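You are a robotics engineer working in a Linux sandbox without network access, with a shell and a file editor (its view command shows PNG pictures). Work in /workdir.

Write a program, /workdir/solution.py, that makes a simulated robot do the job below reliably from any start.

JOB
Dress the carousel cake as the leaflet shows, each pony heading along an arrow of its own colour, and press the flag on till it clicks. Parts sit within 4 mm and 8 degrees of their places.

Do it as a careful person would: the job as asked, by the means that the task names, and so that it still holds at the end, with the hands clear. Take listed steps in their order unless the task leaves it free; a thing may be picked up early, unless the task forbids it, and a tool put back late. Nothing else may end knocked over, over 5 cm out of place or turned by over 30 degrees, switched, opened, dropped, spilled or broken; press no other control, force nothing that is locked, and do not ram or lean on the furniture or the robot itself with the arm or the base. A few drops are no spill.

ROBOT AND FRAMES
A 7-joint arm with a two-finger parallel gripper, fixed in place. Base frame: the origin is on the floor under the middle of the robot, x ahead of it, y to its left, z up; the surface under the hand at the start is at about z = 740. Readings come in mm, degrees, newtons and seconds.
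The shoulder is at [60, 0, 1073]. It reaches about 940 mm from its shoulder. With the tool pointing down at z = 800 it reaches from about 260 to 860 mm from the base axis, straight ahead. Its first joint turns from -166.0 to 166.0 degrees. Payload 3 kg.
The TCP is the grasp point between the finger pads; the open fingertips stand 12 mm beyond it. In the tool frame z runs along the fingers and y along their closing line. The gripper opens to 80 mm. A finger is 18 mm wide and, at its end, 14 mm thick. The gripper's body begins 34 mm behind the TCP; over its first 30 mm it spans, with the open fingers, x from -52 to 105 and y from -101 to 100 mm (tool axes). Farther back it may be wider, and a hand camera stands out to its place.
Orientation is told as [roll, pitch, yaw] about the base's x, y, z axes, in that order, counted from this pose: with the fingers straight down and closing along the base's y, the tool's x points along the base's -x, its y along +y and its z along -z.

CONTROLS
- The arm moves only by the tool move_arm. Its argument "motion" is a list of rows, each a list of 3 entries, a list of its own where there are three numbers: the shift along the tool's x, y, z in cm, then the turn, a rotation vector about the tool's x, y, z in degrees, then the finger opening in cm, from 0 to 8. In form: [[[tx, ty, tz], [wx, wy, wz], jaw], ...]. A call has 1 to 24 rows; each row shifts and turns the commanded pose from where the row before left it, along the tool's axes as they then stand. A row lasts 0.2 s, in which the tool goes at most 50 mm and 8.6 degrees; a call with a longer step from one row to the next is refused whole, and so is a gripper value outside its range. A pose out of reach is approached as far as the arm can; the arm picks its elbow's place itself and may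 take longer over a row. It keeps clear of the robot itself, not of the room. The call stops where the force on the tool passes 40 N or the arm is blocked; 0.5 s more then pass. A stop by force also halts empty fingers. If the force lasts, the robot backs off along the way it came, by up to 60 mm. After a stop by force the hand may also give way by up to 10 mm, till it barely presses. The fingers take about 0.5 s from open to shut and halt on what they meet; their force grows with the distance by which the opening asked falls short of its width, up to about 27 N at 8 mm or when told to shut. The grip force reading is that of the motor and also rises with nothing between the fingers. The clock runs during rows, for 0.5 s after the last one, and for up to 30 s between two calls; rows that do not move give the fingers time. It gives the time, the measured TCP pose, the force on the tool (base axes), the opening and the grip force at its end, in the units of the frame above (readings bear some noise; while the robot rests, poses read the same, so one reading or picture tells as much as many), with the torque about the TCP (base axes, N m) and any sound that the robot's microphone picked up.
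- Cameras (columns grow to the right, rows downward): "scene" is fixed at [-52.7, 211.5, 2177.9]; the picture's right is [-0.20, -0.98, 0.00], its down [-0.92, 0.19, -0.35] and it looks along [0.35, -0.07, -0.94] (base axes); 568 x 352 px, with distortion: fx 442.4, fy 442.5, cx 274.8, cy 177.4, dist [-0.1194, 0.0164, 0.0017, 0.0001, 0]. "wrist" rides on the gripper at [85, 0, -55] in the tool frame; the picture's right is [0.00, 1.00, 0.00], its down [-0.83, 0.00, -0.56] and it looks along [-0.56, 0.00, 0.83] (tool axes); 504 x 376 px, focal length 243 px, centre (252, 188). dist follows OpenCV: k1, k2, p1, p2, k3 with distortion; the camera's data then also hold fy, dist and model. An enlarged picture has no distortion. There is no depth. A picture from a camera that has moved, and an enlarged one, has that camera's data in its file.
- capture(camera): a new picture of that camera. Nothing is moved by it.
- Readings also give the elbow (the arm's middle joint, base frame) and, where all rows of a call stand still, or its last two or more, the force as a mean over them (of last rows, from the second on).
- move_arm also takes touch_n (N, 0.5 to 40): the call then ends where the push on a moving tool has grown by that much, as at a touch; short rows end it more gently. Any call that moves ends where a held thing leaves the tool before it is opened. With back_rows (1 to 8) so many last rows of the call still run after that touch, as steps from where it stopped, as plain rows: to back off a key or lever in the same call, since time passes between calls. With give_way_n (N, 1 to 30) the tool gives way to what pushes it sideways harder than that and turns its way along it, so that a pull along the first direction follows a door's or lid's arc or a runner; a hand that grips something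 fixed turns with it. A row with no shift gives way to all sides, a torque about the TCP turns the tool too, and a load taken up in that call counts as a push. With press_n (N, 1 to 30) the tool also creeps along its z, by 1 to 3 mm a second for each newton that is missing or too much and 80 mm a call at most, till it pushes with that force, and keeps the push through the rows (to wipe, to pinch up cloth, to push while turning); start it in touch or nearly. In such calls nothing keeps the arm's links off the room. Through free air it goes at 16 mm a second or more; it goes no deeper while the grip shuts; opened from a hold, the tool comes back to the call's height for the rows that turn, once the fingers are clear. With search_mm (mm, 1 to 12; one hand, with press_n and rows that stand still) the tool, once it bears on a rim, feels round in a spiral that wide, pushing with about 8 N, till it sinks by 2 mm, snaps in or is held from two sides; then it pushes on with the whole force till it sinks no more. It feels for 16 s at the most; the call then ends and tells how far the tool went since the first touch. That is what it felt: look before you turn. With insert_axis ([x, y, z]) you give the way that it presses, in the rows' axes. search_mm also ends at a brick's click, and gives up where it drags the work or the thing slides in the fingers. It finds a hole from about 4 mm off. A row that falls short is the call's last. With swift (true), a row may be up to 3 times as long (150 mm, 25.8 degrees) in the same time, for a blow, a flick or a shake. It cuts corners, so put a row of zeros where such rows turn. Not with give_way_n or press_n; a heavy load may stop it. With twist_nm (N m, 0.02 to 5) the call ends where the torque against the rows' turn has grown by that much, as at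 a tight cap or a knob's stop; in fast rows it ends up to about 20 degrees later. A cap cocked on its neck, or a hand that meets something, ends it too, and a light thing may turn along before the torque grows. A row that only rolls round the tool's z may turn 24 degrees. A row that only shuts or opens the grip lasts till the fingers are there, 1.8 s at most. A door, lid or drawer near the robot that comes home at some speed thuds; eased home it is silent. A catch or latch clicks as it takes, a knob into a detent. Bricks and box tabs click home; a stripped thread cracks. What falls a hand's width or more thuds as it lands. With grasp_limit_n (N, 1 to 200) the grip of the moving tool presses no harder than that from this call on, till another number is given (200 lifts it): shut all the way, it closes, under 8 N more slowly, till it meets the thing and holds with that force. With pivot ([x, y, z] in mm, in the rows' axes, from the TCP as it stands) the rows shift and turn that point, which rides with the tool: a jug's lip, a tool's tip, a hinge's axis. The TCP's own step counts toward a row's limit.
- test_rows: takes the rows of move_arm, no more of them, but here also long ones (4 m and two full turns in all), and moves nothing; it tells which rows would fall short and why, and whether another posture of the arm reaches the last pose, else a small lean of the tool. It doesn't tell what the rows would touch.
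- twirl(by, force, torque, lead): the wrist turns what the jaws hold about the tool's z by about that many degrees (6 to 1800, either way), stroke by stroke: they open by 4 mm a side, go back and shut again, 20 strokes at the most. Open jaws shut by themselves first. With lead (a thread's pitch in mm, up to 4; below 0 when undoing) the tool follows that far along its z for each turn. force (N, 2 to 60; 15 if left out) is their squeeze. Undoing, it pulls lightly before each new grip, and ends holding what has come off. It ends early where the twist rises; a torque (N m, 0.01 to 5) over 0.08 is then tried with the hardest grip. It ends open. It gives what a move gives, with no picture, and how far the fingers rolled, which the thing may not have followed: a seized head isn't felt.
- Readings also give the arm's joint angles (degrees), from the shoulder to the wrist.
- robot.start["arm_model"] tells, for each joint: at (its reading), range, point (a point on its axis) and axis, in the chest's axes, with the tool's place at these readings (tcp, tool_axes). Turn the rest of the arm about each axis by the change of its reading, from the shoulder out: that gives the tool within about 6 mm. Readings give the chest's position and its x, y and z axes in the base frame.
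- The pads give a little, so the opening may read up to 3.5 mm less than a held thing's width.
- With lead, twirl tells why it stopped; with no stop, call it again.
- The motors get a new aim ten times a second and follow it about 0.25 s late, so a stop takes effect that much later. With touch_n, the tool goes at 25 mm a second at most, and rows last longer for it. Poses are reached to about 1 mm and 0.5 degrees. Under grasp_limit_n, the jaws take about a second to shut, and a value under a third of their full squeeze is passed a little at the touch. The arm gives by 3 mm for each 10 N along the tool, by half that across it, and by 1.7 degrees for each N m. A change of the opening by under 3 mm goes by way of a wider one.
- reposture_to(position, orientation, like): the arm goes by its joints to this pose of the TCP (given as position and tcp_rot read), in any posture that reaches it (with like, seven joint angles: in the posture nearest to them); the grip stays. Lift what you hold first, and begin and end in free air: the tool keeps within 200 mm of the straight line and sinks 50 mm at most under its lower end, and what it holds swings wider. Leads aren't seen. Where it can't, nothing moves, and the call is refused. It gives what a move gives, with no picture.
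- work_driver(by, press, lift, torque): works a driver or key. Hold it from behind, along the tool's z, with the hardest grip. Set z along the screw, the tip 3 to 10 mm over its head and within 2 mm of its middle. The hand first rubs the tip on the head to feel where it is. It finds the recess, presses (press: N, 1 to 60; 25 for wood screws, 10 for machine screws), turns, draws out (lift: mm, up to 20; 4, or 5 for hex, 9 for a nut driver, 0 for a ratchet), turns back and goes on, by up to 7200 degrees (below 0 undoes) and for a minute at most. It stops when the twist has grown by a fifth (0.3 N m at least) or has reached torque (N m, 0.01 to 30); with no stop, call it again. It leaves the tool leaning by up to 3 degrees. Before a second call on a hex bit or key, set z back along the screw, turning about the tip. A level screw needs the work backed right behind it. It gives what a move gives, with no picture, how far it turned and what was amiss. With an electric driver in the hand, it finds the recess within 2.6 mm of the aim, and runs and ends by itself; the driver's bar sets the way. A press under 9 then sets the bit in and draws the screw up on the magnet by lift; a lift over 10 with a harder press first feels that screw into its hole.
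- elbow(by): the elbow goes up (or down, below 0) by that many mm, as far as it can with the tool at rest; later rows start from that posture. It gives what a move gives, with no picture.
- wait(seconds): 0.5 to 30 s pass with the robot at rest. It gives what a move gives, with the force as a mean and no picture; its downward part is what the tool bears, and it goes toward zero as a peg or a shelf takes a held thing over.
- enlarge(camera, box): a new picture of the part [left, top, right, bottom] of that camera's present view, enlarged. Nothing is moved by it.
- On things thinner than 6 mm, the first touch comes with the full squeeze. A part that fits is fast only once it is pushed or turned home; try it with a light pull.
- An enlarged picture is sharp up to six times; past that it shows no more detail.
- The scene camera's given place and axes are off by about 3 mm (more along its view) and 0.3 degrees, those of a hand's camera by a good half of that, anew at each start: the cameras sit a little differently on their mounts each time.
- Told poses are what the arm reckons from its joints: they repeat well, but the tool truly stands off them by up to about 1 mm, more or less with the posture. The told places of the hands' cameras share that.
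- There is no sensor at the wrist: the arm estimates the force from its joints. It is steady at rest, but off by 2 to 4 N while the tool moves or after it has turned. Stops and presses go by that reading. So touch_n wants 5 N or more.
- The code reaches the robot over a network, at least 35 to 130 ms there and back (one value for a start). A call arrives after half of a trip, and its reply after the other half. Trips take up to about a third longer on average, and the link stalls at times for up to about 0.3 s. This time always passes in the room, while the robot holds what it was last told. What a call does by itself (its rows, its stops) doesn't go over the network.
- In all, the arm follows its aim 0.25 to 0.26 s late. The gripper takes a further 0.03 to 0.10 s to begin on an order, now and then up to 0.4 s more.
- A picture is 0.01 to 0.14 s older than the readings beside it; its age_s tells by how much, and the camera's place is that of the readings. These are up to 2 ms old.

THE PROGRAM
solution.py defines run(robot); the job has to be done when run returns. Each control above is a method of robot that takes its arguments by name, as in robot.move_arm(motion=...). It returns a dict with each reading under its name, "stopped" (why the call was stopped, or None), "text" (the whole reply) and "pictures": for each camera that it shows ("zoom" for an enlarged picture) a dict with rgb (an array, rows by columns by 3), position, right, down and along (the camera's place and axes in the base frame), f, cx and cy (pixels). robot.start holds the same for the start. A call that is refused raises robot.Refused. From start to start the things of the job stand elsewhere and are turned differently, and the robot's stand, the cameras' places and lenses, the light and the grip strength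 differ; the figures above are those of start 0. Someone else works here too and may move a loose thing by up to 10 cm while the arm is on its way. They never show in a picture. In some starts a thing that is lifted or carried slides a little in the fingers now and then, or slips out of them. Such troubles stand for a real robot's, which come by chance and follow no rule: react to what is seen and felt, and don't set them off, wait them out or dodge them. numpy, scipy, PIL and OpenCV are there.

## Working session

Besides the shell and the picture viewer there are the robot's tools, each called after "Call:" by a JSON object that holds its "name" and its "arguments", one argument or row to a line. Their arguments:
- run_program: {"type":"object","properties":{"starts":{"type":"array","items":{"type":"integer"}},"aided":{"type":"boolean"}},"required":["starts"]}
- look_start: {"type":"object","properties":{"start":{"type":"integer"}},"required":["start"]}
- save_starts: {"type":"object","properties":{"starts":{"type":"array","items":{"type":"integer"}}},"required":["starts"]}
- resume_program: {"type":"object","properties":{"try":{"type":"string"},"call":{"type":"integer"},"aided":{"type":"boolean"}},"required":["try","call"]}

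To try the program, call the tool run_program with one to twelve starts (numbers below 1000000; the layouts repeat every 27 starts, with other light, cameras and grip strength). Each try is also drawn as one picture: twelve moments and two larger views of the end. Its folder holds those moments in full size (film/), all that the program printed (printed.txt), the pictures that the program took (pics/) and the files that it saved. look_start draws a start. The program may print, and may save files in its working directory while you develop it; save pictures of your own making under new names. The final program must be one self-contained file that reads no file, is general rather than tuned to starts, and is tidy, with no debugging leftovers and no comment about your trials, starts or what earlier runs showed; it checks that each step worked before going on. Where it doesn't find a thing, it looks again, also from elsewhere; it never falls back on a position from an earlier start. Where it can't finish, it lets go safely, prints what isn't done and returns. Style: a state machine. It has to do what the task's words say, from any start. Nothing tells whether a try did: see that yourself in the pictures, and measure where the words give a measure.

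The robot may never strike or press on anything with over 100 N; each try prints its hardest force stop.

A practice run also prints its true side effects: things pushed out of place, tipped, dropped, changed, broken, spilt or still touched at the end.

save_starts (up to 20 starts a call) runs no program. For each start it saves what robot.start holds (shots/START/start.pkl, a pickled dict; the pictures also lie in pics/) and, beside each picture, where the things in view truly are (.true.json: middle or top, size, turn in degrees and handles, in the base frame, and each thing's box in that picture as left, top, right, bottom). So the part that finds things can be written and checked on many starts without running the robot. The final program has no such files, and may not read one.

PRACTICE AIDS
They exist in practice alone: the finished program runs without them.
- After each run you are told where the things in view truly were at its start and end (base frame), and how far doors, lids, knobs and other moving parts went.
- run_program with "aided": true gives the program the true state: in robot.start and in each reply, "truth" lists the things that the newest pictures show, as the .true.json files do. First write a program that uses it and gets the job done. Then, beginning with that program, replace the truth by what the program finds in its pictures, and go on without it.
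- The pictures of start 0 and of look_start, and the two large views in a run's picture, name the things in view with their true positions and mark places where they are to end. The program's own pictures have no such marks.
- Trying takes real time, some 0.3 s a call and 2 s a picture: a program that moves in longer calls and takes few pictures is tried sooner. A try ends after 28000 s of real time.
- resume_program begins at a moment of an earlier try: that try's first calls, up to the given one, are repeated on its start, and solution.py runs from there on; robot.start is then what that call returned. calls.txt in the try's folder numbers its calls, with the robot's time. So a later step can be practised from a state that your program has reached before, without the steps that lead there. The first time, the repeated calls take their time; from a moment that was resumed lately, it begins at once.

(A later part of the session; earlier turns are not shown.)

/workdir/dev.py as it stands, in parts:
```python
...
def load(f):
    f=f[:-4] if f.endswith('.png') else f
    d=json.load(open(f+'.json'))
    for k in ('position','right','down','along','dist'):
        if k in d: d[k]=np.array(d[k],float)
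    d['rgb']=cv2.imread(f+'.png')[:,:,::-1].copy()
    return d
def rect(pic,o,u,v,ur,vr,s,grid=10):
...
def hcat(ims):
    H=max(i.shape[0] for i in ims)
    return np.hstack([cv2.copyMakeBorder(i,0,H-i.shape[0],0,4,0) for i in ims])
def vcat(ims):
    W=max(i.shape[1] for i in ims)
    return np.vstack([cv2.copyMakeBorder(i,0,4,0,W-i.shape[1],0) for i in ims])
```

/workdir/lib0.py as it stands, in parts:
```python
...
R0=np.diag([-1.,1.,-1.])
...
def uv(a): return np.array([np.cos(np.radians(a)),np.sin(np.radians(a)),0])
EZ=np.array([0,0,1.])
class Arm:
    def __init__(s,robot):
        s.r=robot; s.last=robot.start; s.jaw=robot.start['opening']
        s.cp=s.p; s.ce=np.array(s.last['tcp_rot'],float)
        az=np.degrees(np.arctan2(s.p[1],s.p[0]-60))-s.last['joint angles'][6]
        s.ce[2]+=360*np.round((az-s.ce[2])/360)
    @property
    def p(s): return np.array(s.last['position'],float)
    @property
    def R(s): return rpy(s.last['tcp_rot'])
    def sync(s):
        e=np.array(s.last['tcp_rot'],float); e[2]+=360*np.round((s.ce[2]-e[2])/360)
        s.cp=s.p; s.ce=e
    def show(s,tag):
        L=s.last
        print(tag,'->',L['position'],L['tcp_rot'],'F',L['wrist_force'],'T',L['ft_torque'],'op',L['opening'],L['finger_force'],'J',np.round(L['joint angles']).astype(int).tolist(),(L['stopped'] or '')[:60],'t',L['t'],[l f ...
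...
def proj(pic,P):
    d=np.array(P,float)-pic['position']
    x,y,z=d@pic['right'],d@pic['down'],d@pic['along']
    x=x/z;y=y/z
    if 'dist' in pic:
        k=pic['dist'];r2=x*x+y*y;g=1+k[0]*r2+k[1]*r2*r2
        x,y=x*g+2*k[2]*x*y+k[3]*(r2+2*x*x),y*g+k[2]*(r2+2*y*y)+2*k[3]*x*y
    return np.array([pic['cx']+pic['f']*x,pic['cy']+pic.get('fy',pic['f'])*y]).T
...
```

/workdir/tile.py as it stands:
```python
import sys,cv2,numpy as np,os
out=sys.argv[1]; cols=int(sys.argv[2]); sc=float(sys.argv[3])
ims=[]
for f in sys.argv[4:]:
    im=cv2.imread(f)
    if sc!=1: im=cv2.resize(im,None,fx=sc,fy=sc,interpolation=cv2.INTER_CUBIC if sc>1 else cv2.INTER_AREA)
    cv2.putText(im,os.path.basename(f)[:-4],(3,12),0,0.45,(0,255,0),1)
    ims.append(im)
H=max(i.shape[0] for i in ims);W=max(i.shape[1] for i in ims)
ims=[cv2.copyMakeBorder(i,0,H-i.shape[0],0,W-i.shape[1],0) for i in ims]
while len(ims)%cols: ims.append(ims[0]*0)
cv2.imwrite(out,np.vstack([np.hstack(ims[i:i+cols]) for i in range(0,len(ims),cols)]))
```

View /workdir/pics/t.png

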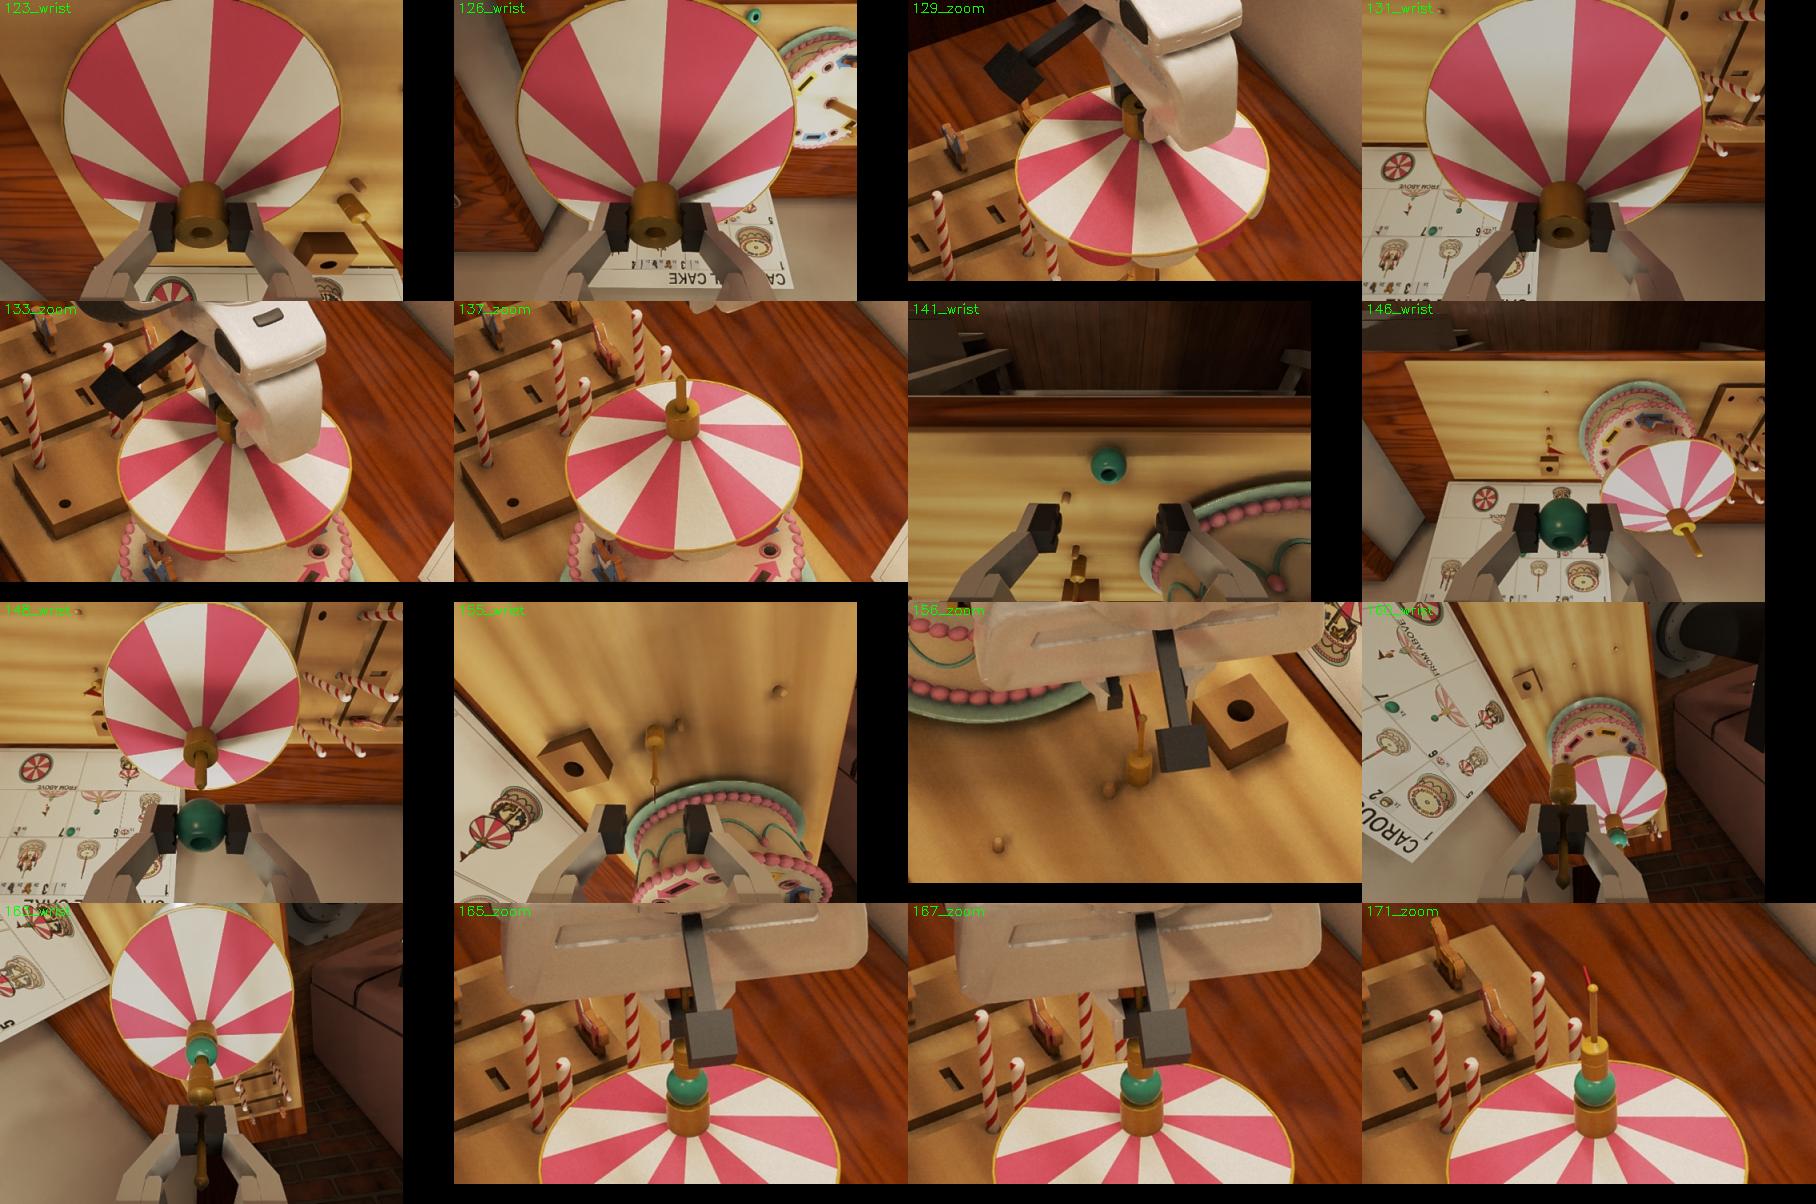

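```bash
cd /workdir; D=$(ls -d runs/* | tail -1); grep -A2 offset $D/printed.txt | sed 's/ J \[[^]]*\]//; s/ T \[[^]]*\]//' | cut -c1-100 | grep -v '873.0\]' | grep -v '^--' | paste - -; grep stopped $D/printed.txt | tail -4 | cut -c1-90; ls $D/pics/*zoom.png | tr '\n' ' '; F=($D/pics/*zoom.png); python3 tile.py pics/t.png 3 1 ${F[@]: -9:3}
```

```text
offset 0 0	go [613.0, 78.1, 850.0] -> [613.3, 77.5, 855.0] [-0.5, 28.1, -30.2] F [0.1, 0.4, 2.2] op 7.5 29.1 st
offset 1.5 0	go [611.7, 78.9, 850.0] -> [612.1, 79.5, 866.9] [-0.4, 28.0, -30.2] F [-0.2, -0.6, 0.4] op 7.5 29.1 
offset -1.5 0	go [614.3, 77.4, 850.0] -> [613.3, 77.4, 855.0] [-0.5, 28.1, -30.3] F [0.4, -0.2, -0.6] op 7.5 29.0 
offset 0 1.2	go [613.6, 79.2, 850.0] -> [613.9, 78.3, 866.2] [-0.5, 28.1, -30.2] F [0.0, 1.8, -1.2] op 7.5 28.9 s
offset 0 -1.2	go [612.4, 77.1, 850.0] -> [613.1, 77.9, 855.0] [-0.4, 28.1, -30.2] F [0.0, -0.5, 3.6] op 7.5 29.2 s
offset 2.5 0	go [610.8, 79.4, 850.0] -> [610.4, 78.7, 868.9] [-0.4, 28.1, -30.2] F [-0.6, -0.3, 0.4] op 7.5 29.3 
offset -2.5 0	go [615.2, 76.9, 850.0] -> [614.9, 77.7, 866.4] [-0.4, 28.5, -30.1] F [0.0, -2.1, 1.3] op 7.5 29.1 s
offset 0 2	go [614.0, 79.9, 850.0] -> [614.2, 78.2, 854.6] [-0.4, 28.4, -30.1] F [-1.8, 0.0, 2.7] op 7.5 28.9 s
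offset 0 -2	go [612.0, 76.4, 850.0] -> [612.8, 77.7, 854.9] [-0.3, 28.2, -30.1] F [-0.1, 0.0, 0.7] op 7.5 29.1 s
offset 0 0	go [613.0, 78.1, 850.0] -> [612.8, 78.0, 865.7] [-0.3, 28.2, -30.1] F [0.6, 0.4, 0.2] op 7.5 29.5 st
go [565.0, 25.0, 970.0] -> [564.3, 24.1, 992.6] [-0.1, -0.2, 0.0] F [-3.2, 1.2, 0.0] T [-0
go [565.0, 25.0, 970.0] -> [566.5, 25.2, 1008.2] [-0.2, -0.2, -0.1] F [-0.7, 0.2, 1.8] T [
go [565.0, 25.0, 1020.0] -> [565.5, 25.4, 1059.0] [-0.1, -0.2, 69.9] F [-2.4, 1.8, -0.1] T
go [565.5, 25.4, 1044.0] -> [565.5, 25.9, 1059.0] [-0.1, -0.2, 69.9] F [0.6, -1.7, 0.3] T 
runs/009_start11/pics/072_zoom.png runs/009_start11/pics/074_zoom.png runs/009_start11/pics/120_zoom.png runs/009_start11/pics/129_zoom.png runs/009_start11/pics/133_zoom.png runs/009_start11/pics/137_zoom.png runs/009_start11/pics/156_zoom.png runs/009_start11/pics/165_zoom.png runs/009_start11/pics/167_zoom.png runs/009_start11/pics/171_zoom.png 
```

View /workdir/pics/t.png

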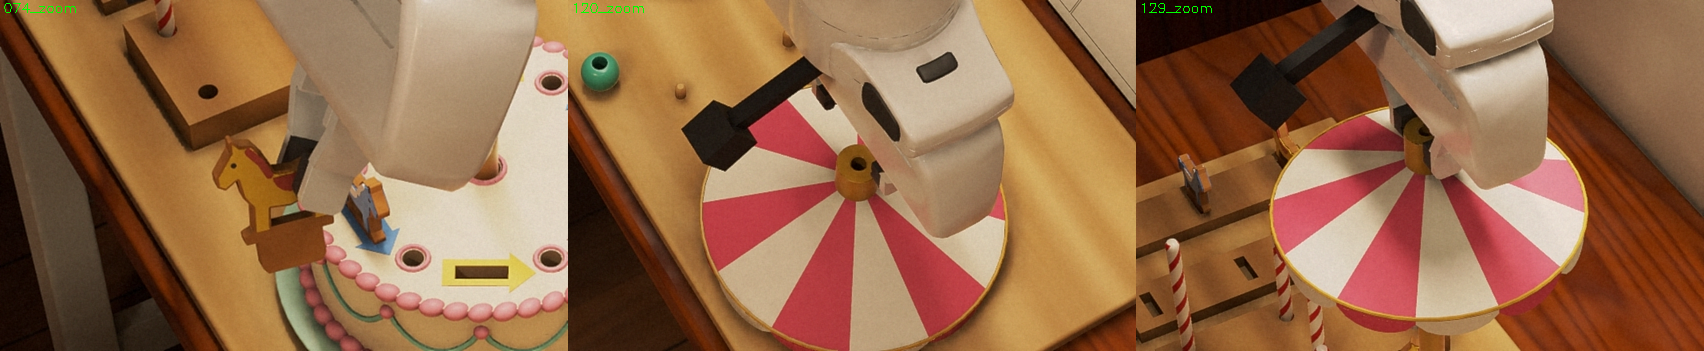

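```bash
cd /workdir
cat > kin.py <<'E'
import numpy as np
from scipy.spatial.transform import Rotation as Rot
def dh(a,d,al,th):
    ca,sa,c,s=np.cos(al),np.sin(al),np.cos(th),np.sin(th)
    return np.array([[c,-s,0,a],[s*ca,c*ca,-sa,-d*sa],[s*sa,c*sa,ca,d*ca],[0,0,0,1]])
def frames(J):
    q=np.radians([J[0],J[1],J[2],-J[3],J[4],180-J[5],J[6]+45])
    T=np.eye(4);T[:3,3]=[60,0,740];out=[]
    h=np.pi/2
    for (a,d,al),t in zip([(0,333,0),(0,0,-h),(0,316,h),(82.5,0,h),(-82.5,384,-h),(0,0,h),(88,0,h)],q):
        T=T@dh(a,d,al,t);out.append(T)
    return out
if __name__=='__main__':
    import pickle
    for s in range(4):
        d=pickle.load(open(f'shots/{s}/start.pkl','rb'))
        F=frames(d['arm_model']['at'])
        print(np.round(np.linalg.inv(F[-1])@np.r_[d['position'],1],2), np.round(F[3][:3,3],1), d['elbow'],d['arm_model']['point'][6], np.round(F[-1][:3,:3].T@np.array(d['arm_model']['tool_axes']).T,3).tolist())
E
python3 kin.py
cat > body.py <<'E'
def run(robot):
    a=Arm(robot)
    def rp(p,e,like):
        try:
            a.last=robot.reposture_to(position=p,orientation=e,like=like); a.sync(); a.show('rp %s'%like)
        except robot.Refused as x: print('refused',x)
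    from scipy.optimize import least_squares
    def pose(J):
        T=frames(J)[-1]; R=T[:3,:3]@Rot.from_euler('z',135,degrees=True).as_matrix()
        return (T[:3,3]+207*T[:3,2]).tolist(), Rot.from_matrix(R@R0).as_euler('xyz',degrees=True).tolist()
    print(pose(robot.start['joint angles']),robot.start['position'],robot.start['tcp_rot'])
    for J in ([40,-20,0,130,0,70,0],[0,-20,0,130,0,70,-150],[20,-20,-30,130,-10,70,90],[70,10,20,90,-30,100,-40],[0,0,0,110,30,70,0],[30,-5,-40,110,10,70,0]):
        p,e=pose(J); print(np.round(p,1),np.round(e,1)); rp(p,e,J); robot.capture(camera='scene'); print(a.last['joint angles'])
    a.last=robot.elbow(by=200); a.show('elbow')
    print(a.last['text'])
E
(cat lib0.py; sed '/__main__/,$d' kin.py; cat body.py) > solution.py
```

```text
[ 1.3000e-01 -9.0000e-02  2.0704e+02  1.0000e+00] [ -44.6  -36.3 1380.3] [-44.9, -36.0, 1380.1] [394.8, 134.4, 115.8] [[-0.707, -0.707, 0.0], [0.707, -0.707, -0.0], [0.0, -0.0, 1.0]]
[-9.0000e-02 -4.0000e-02  2.0671e+02  1.0000e+00] [  58.9   -1.5 1399.6] [58.8, -1.1, 1400.0] [146.8, 462.4, 137.7] [[-0.707, -0.707, -0.0], [0.707, -0.707, -0.0], [0.0, -0.0, 1.0]]
[ 4.0000e-02 -2.0000e-02  2.0688e+02  1.0000e+00] [  82.7   54.6 1394.2] [83.0, 55.0, 1394.0] [258.7, 464.1, 51.9] [[-0.707, -0.707, -0.0], [0.707, -0.707, -0.0], [0.0, -0.0, 1.0]]
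[7.0000e-02 9.0000e-02 2.0703e+02 1.0000e+00] [  96.8   28.5 1396.3] [96.8, 29.1, 1395.8] [449.2, 301.3, 53.6] [[-0.707, -0.707, -0.0], [0.707, -0.707, 0.0], [-0.0, 0.0, 1.0]]
```

Call:
{"name": "run_program", "arguments": {
  "starts": [13]
}}

```text
start 13: the program ran to its end; ended at 23 s after 13 calls; force stops 0; side effects: none; picture: runs/010_start13/film.png
truly, at the start (base frame, mm): iced cake middle [273.0, 376.0, 791.0], turned -45.0 degrees; pink pony biscuit middle [-59.0, 588.0, 782.0], turned -45.0 degrees; blue pony biscuit middle [59.0, 583.0, 782.0], turned -45.0 degrees; yellow pony biscuit middle [54.0, 701.0, 782.0], turned 135.0 degrees; pink pony biscuit middle [115.0, 639.0, 782.0], turned 135.0 degrees; blue pony biscuit middle [-3.0, 644.0, 782.0], turned -45.0 degrees; yellow pony biscuit middle [2.0, 526.0, 782.0], turned -45.0 degrees; candy stick middle [54.0, 475.0, 819.0], turned -45.0 degrees; candy stick middle [110.0, 531.0, 819.0], turned -45.0 degrees; candy stick middle [167.0, 588.0, 819.0], turned -45.0 degrees; candy stick middle [93.0, 436.0, 819.0], turned -45.0 degrees; candy stick middle [149.0, 492.0, 819.0], turned -45.0 degrees; candy stick middle [206.0, 549.0, 819.0], turned -45.0 degrees; centre pole middle [464.0, 309.0, 863.0], turned -45.0 degrees; striped canopy middle [494.0, 76.0, 788.0], turned 160.0 degrees; wooden bead middle [425.0, 239.0, 762.0], turned -98.0 degrees
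truly, at the end (base frame, mm): iced cake middle [273.0, 376.0, 791.0], turned -45.0 degrees; pink pony biscuit middle [-59.0, 588.0, 782.0], turned -45.0 degrees; blue pony biscuit middle [59.0, 583.0, 782.0], turned -45.0 degrees; yellow pony biscuit middle [54.0, 701.0, 782.0], turned 135.0 degrees; pink pony biscuit middle [115.0, 639.0, 782.0], turned 135.0 degrees; blue pony biscuit middle [-3.0, 644.0, 782.0], turned -45.0 degrees; yellow pony biscuit middle [2.0, 526.0, 782.0], turned -45.0 degrees; candy stick middle [54.0, 475.0, 819.0], turned -45.0 degrees; candy stick middle [110.0, 531.0, 819.0], turned -45.0 degrees; candy stick middle [167.0, 588.0, 819.0], turned -45.0 degrees; candy stick middle [93.0, 436.0, 819.0], turned -45.0 degrees; candy stick middle [149.0, 492.0, 819.0], turned -45.0 degrees; candy stick middle [206.0, 549.0, 819.0], turned -45.0 degrees; centre pole middle [464.0, 309.0, 863.0], turned -45.0 degrees; striped canopy middle [494.0, 76.0, 788.0], turned 160.0 degrees; wooden bead middle [425.0, 239.0, 762.0], turned -98.0 degrees
([184.7279530161686, 523.6008629629277, 1026.5773336179313], [0.1009551880164007, -0.008084071245906592, -0.10016794949532756]) [184.8, 523.6, 1026.3] [0.0, 0.0, -0.1]
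[ 402.   287.  1137.3] [-0.  0. 40.]
rp [40, -20, 0, 130, 0, 70, 0] -> [402.1, 286.7, 1137.6] [0.0, 0.1, 40.0] F [1.4, -0.2, -1.7] T [0.18, 0.12, 0.02] op 80.0 0.0 J [39, -20, 1, 130, 0, 70, 0]  t 2.9 []
[38.7, -20.0, 1.1, 129.9, 0.4, 70.1, -0.4]
[ 506.5   -0.  1137.3] [  0.   0. 150.]
rp [0, -20, 0, 130, 0, 70, -150] -> [506.2, -0.4, 1137.4] [-0.1, 0.0, 150.0] F [3.8, -0.2, 1.1] T [0.35, 0.38, 0.18] op 80.0 0.1 J [2, -20, -2, 130, 0, 70, -150]  t 7.2 []
[1.7, -20.1, -1.6, 130.1, -0.5, 69.9, -149.6]
[ 499.6 -102.1 1114.5] [ -2.2   0.6 -94.7]
rp [20, -20, -30, 130, -10, 70, 90] -> [499.4, -101.6, 1114.8] [-1.9, 0.6, -94.4] F [-3.1, 0.4, 0.3] T [-0.27, -0.21, -0.24] op 80.0 0.1 J [18, -20, -29, 130, -10, 70, 89]  t 13.7 []
[18.5, -19.9, -28.6, 130.2, -9.5, 69.7, 89.4]
[ 179.2  543.8 1187.6] [ -9.2  31.6 127.5]
rp [70, 10, 20, 90, -30, 100, -40] -> [179.3, 543.9, 1187.8] [-9.1, 31.5, 127.8] F [2.2, -2.3, -2.2] T [0.36, 0.03, 0.2] op 80.0 0.1 J [67, 10, 24, 90, -30, 100, -40]  t 17.6 []
[66.6, 10.1, 23.8, 90.1, -30.5, 100.1, -39.8]
[ 627.1   82.2 1148.9] [28.1  2.5 -9.9]
rp [0, 0, 0, 110, 30, 70, 0] -> [627.0, 81.8, 1149.4] [28.3, 2.6, -9.9] F [-0.7, 0.7, 0.0] T [-0.06, -0.02, -0.1] op 80.0 0.1 J [15, 0, -16, 110, 30, 70, 0]  t 20.6 []
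[15.4, 0.0, -15.5, 109.9, 30.2, 70.2, -0.1]
[ 611.   -72.6 1169.3] [ 12.8  -3.4 -13.5]
rp [30, -5, -40, 110, 10, 70, 0] -> [611.2, -72.8, 1169.1] [12.8, -3.3, -13.6] F [0.3, 0.3, -2.7] T [0.0, 0.01, -0.14] op 80.0 0.1 J [29, -5, -39, 110, 10, 70, 0]  t 22.3 []
[29.0, -4.9, -39.1, 109.9, 10.2, 70.1, -0.1]
elbow -> [611.2, -72.4, 1169.2] [12.8, -3.3, -13.5] F [0.3, -0.7, -1.7] T [0.05, 0.06, -0.11] op 80.0 0.1 J [29, -5, -39, 110, 10, 70, 0]  t 23.3 ['out of reach, approached as far as the arm can: row 1']
t: 23.3
position: [611.2, -72.4, 1169.2]
tcp_rot: [12.8, -3.3, -13.5]
wrist_force: [0.3, -0.7, -1.7]
ft_torque: [0.05, 0.06, -0.11]
opening: 80.0
finger_force: 0.1
joint angles: [29.0, -4.9, -39.1, 109.9, 10.2, 70.1, -0.1]
elbow: [118.0, -28.0, 1393.2]
out of reach, approached as far as the arm can: row 1
chest position: [-0.2, -0.1, 1072.8]
chest axes: [[1.0, 0.0, 0.0], [0.0, 1.0, 0.0], [0.0, 0.0, 1.0]]
```

```bash
cd /workdir; cat > ov.py <<'E'
from dev import *
from kin import *
import glob,re
SP={2:[(0,0,-60,62),(0,0,-130,62),(82,40,0,62),(40,20,-30,62)],
3:[(0,0,0,62),(0,0,55,62),(-82,100,0,60),(-60,55,15,62)],
4:[(0,0,-250,60),(0,15,-200,58),(0,55,-165,45),(0,78,-125,36),(0,88,-90,36),(0,92,-55,38),(0,80,0,56),(0,35,0,52)],
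5:[(0,0,-5,54),(45,10,0,50),(88,-10,0,48),(88,40,0,48)],
6:[(0,0,75,46)]}
ims=[]
Js=[[38.7, -20.0, 1.1, 129.9, 0.4, 70.1, -0.4],[1.7, -20.1, -1.6, 130.1, -0.5, 69.9, -149.6],[18.5, -19.9, -28.6, 130.2, -9.5, 69.7, 89.4],[66.6, 10.1, 23.8, 90.1, -30.5, 100.1, -39.8],[15.4, 0.0, -15.5, 109.9, 30.2, 70.2, -0.1],[29.0, -4.9, -39.1, 109.9, 10.2, 70.1, -0.1]]
import pickle
items=[(load(f),J) for f,J in zip(sorted(glob.glob('runs/010_start13/pics/*scene.png'))[1:],Js)][0:5:4]
for s in (0,1,8,10,12,11,4):
    d=pickle.load(open(f'shots/{s}/start.pkl','rb')); items.append((d['pictures']['scene'],d['joint angles']))
for pic,J in items:
    im=cv2.resize(pic['rgb'][:,:,::-1],None,fx=1,fy=1)
    F=frames(J)
    for k,L in SP.items():
        for s in L:
            P=(F[k]@np.r_[s[:3],1])[:3]; u=proj(pic,P); r=s[3]*pic['f']/((P-pic['position'])@pic['along'])
            cv2.circle(im,(int(u[0]),int(u[1])),int(r),[(255,0,0),(0,255,0),(255,255,0),(0,0,255),(255,0,255)][k-2],1)
    ims.append(im)
cv2.imwrite('pics/t.png',vcat([hcat(ims[i:i+3]) for i in range(0,9,3)]))
F=frames([22,34,-35,126,40,31,-114])
for k,L in SP.items():
    for s in L:
        P=(F[k]@np.r_[s[:3],1])[:3]; print(k,s,P.round(), round(np.hypot(P[0]-565,P[1]-25)))
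E
python3 ov.py | tail -13
```

```text
4 (0, 0, -250, 60) [ 420.   -3. 1215.] 148
4 (0, 15, -200, 58) [ 449.   -9. 1173.] 121
4 (0, 55, -165, 45) [ 490.    7. 1143.] 77
4 (0, 78, -125, 36) [ 521.   10. 1109.] 46
4 (0, 88, -90, 36) [ 541.    5. 1079.] 31
4 (0, 92, -55, 38) [ 557.   -4. 1049.] 30
4 (0, 80, 0, 56) [ 570.  -32. 1002.] 57
4 (0, 35, 0, 52) [ 539.  -64. 1001.] 93
5 (0, 0, -5, 54) [ 518.  -86. 1001.] 121
5 (45, 10, 0, 50) [ 547. -121. 1011.] 147
5 (88, -10, 0, 48) [ 578. -150.  991.] 176
5 (88, 40, 0, 48) [ 578. -151. 1041.] 176
6 (0, 0, 75, 46) [ 579. -150.  926.] 175
```

View /workdir/pics/t.png

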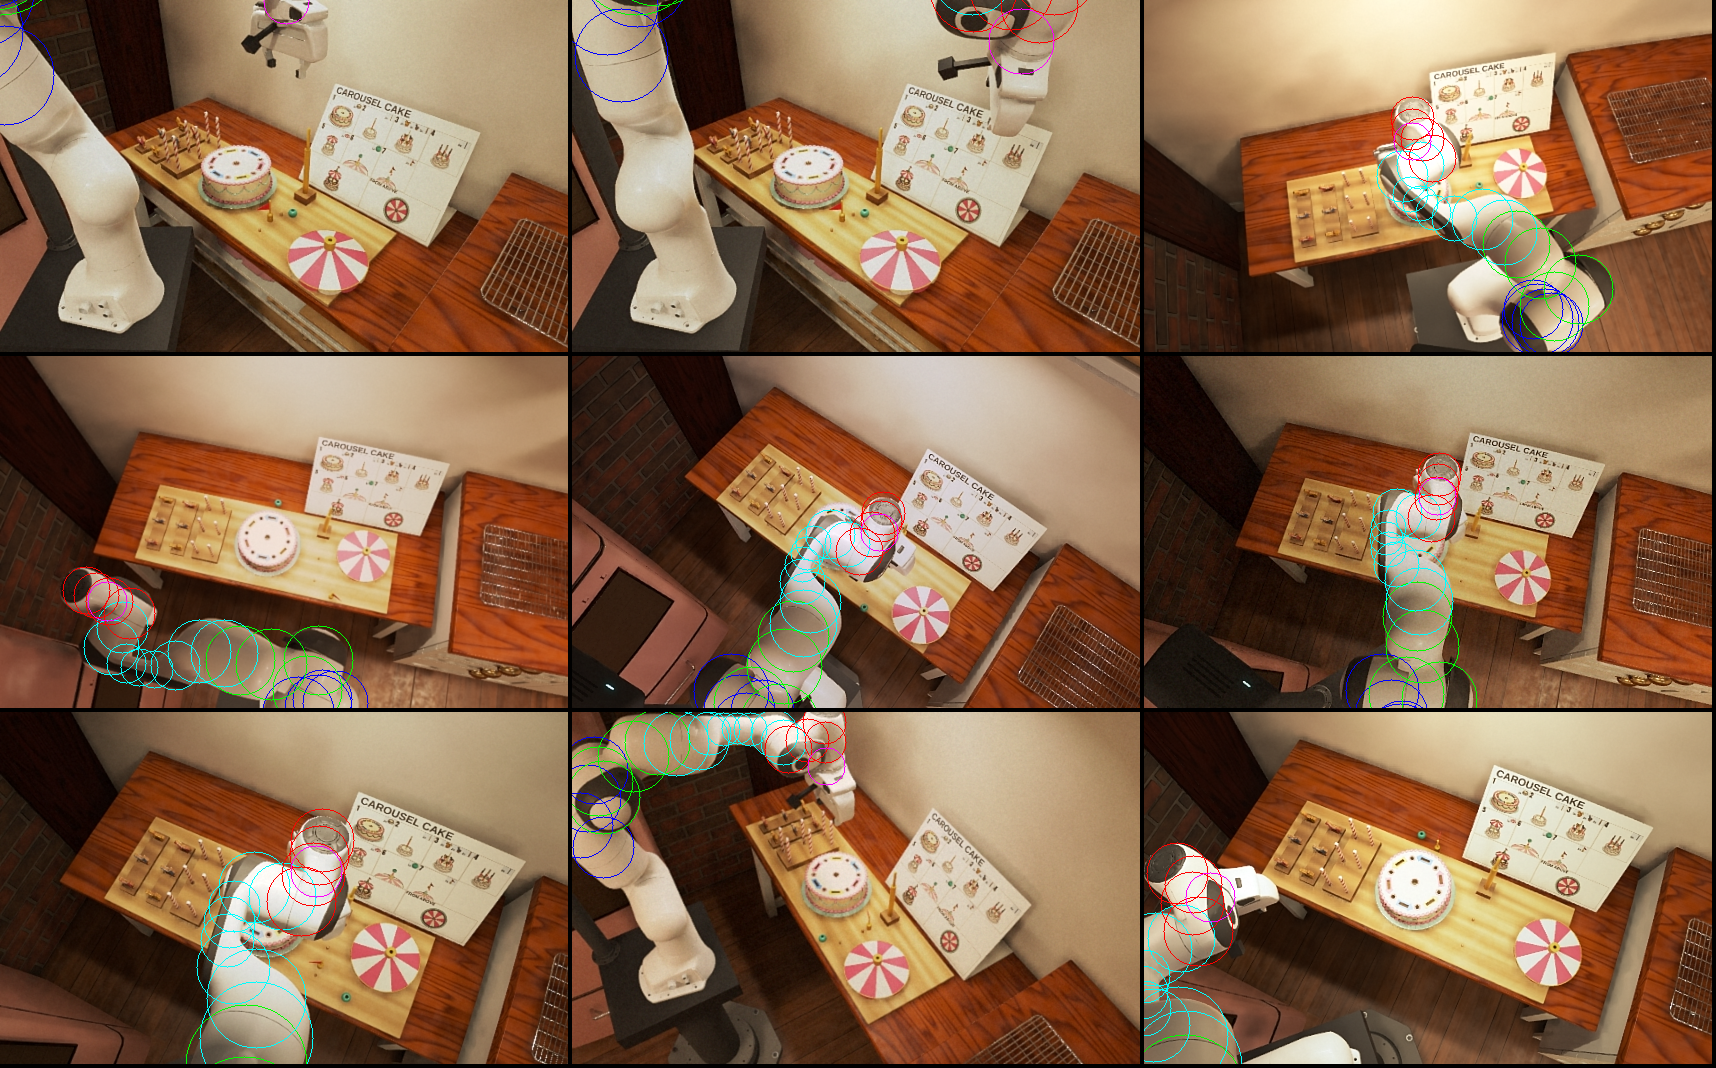

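```bash
cd /workdir; cat >> dev.py <<'E'
import pickle
def shot(s):
    d=pickle.load(open(f'shots/{s}/start.pkl','rb'))
    T=json.load(open(f'shots/{s}/pics/000_scene.true.json'))['things']
    c=[t for t in T if t['name']=='iced cake'][0]
    return d,T,np.array([c['centre'][0],c['centre'][1],0.]),c['yaw']+90
def ray(pic,uv):
    x=np.array([(uv[0]-pic['cx'])/pic['f'],(uv[1]-pic['cy'])/pic.get('fy',pic['f'])])
    if 'dist' in pic: x=cv2.undistortPoints(x.reshape(1,1,2),np.eye(3),pic['dist']).ravel()
    v=pic['right']*x[0]+pic['down']*x[1]+pic['along']; return v/np.linalg.norm(v)
E
cat > m2.py <<'E'
from dev import *
ims=[]
for s in (5,15,13):
    d,T,c,psi=shot(s)
    ims.append(rect(d['pictures']['scene'],c+[0,0,740],-uv(psi+90),uv(psi),(-650,800),(-250,400),0.75,50))
cv2.imwrite('pics/t.png',vcat(ims[:2]))
# leaflet corners: pixel coordinates read off the montage
obs={'TL':{5:(1457-1136,396-352),13:(903-568,436-352),4:(918-568,405-352),14:(1491-1136,461-352),6:(238,766-704),9:(380,116),15:(355,777-704)},
'TR':{5:(1637-1136,436-352),13:(1047-568,484-352),4:(1076-568,466-352),14:(1590-1136,530-352),9:(513,233),15:(523,838-704)},
'BL':{5:(1437-1136,500-352),4:(887-568,497-352),13:(868-568,541-352),9:(320,206),15:(324,877-704)},
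'BR':{5:(1594-1136,535-352),13:(997-568,596-352),4:(1021-568,552-352),9:(407,341),14:(1521-1136,617-352),15:(471,934-704)}}
for k,o in obs.items():
    A=np.zeros((3,3));b=np.zeros(3)
    for s,u in o.items():
        d,T,c,psi=shot(s);pic=d['pictures']['scene']
        K=np.array([uv(psi),uv(psi+90),EZ]); v=K@ray(pic,u); p=K@(pic['position']-c)
        M=np.eye(3)-np.outer(v,v);A+=M;b+=M@p
    print(k,np.linalg.solve(A,b).round())
E
python3 m2.py
```

```text
TL [ 309.  -97. 1003.]
TR [ 321. -514.  993.]
BL [169. -93. 713.]
BR [ 151. -518.  760.]
```

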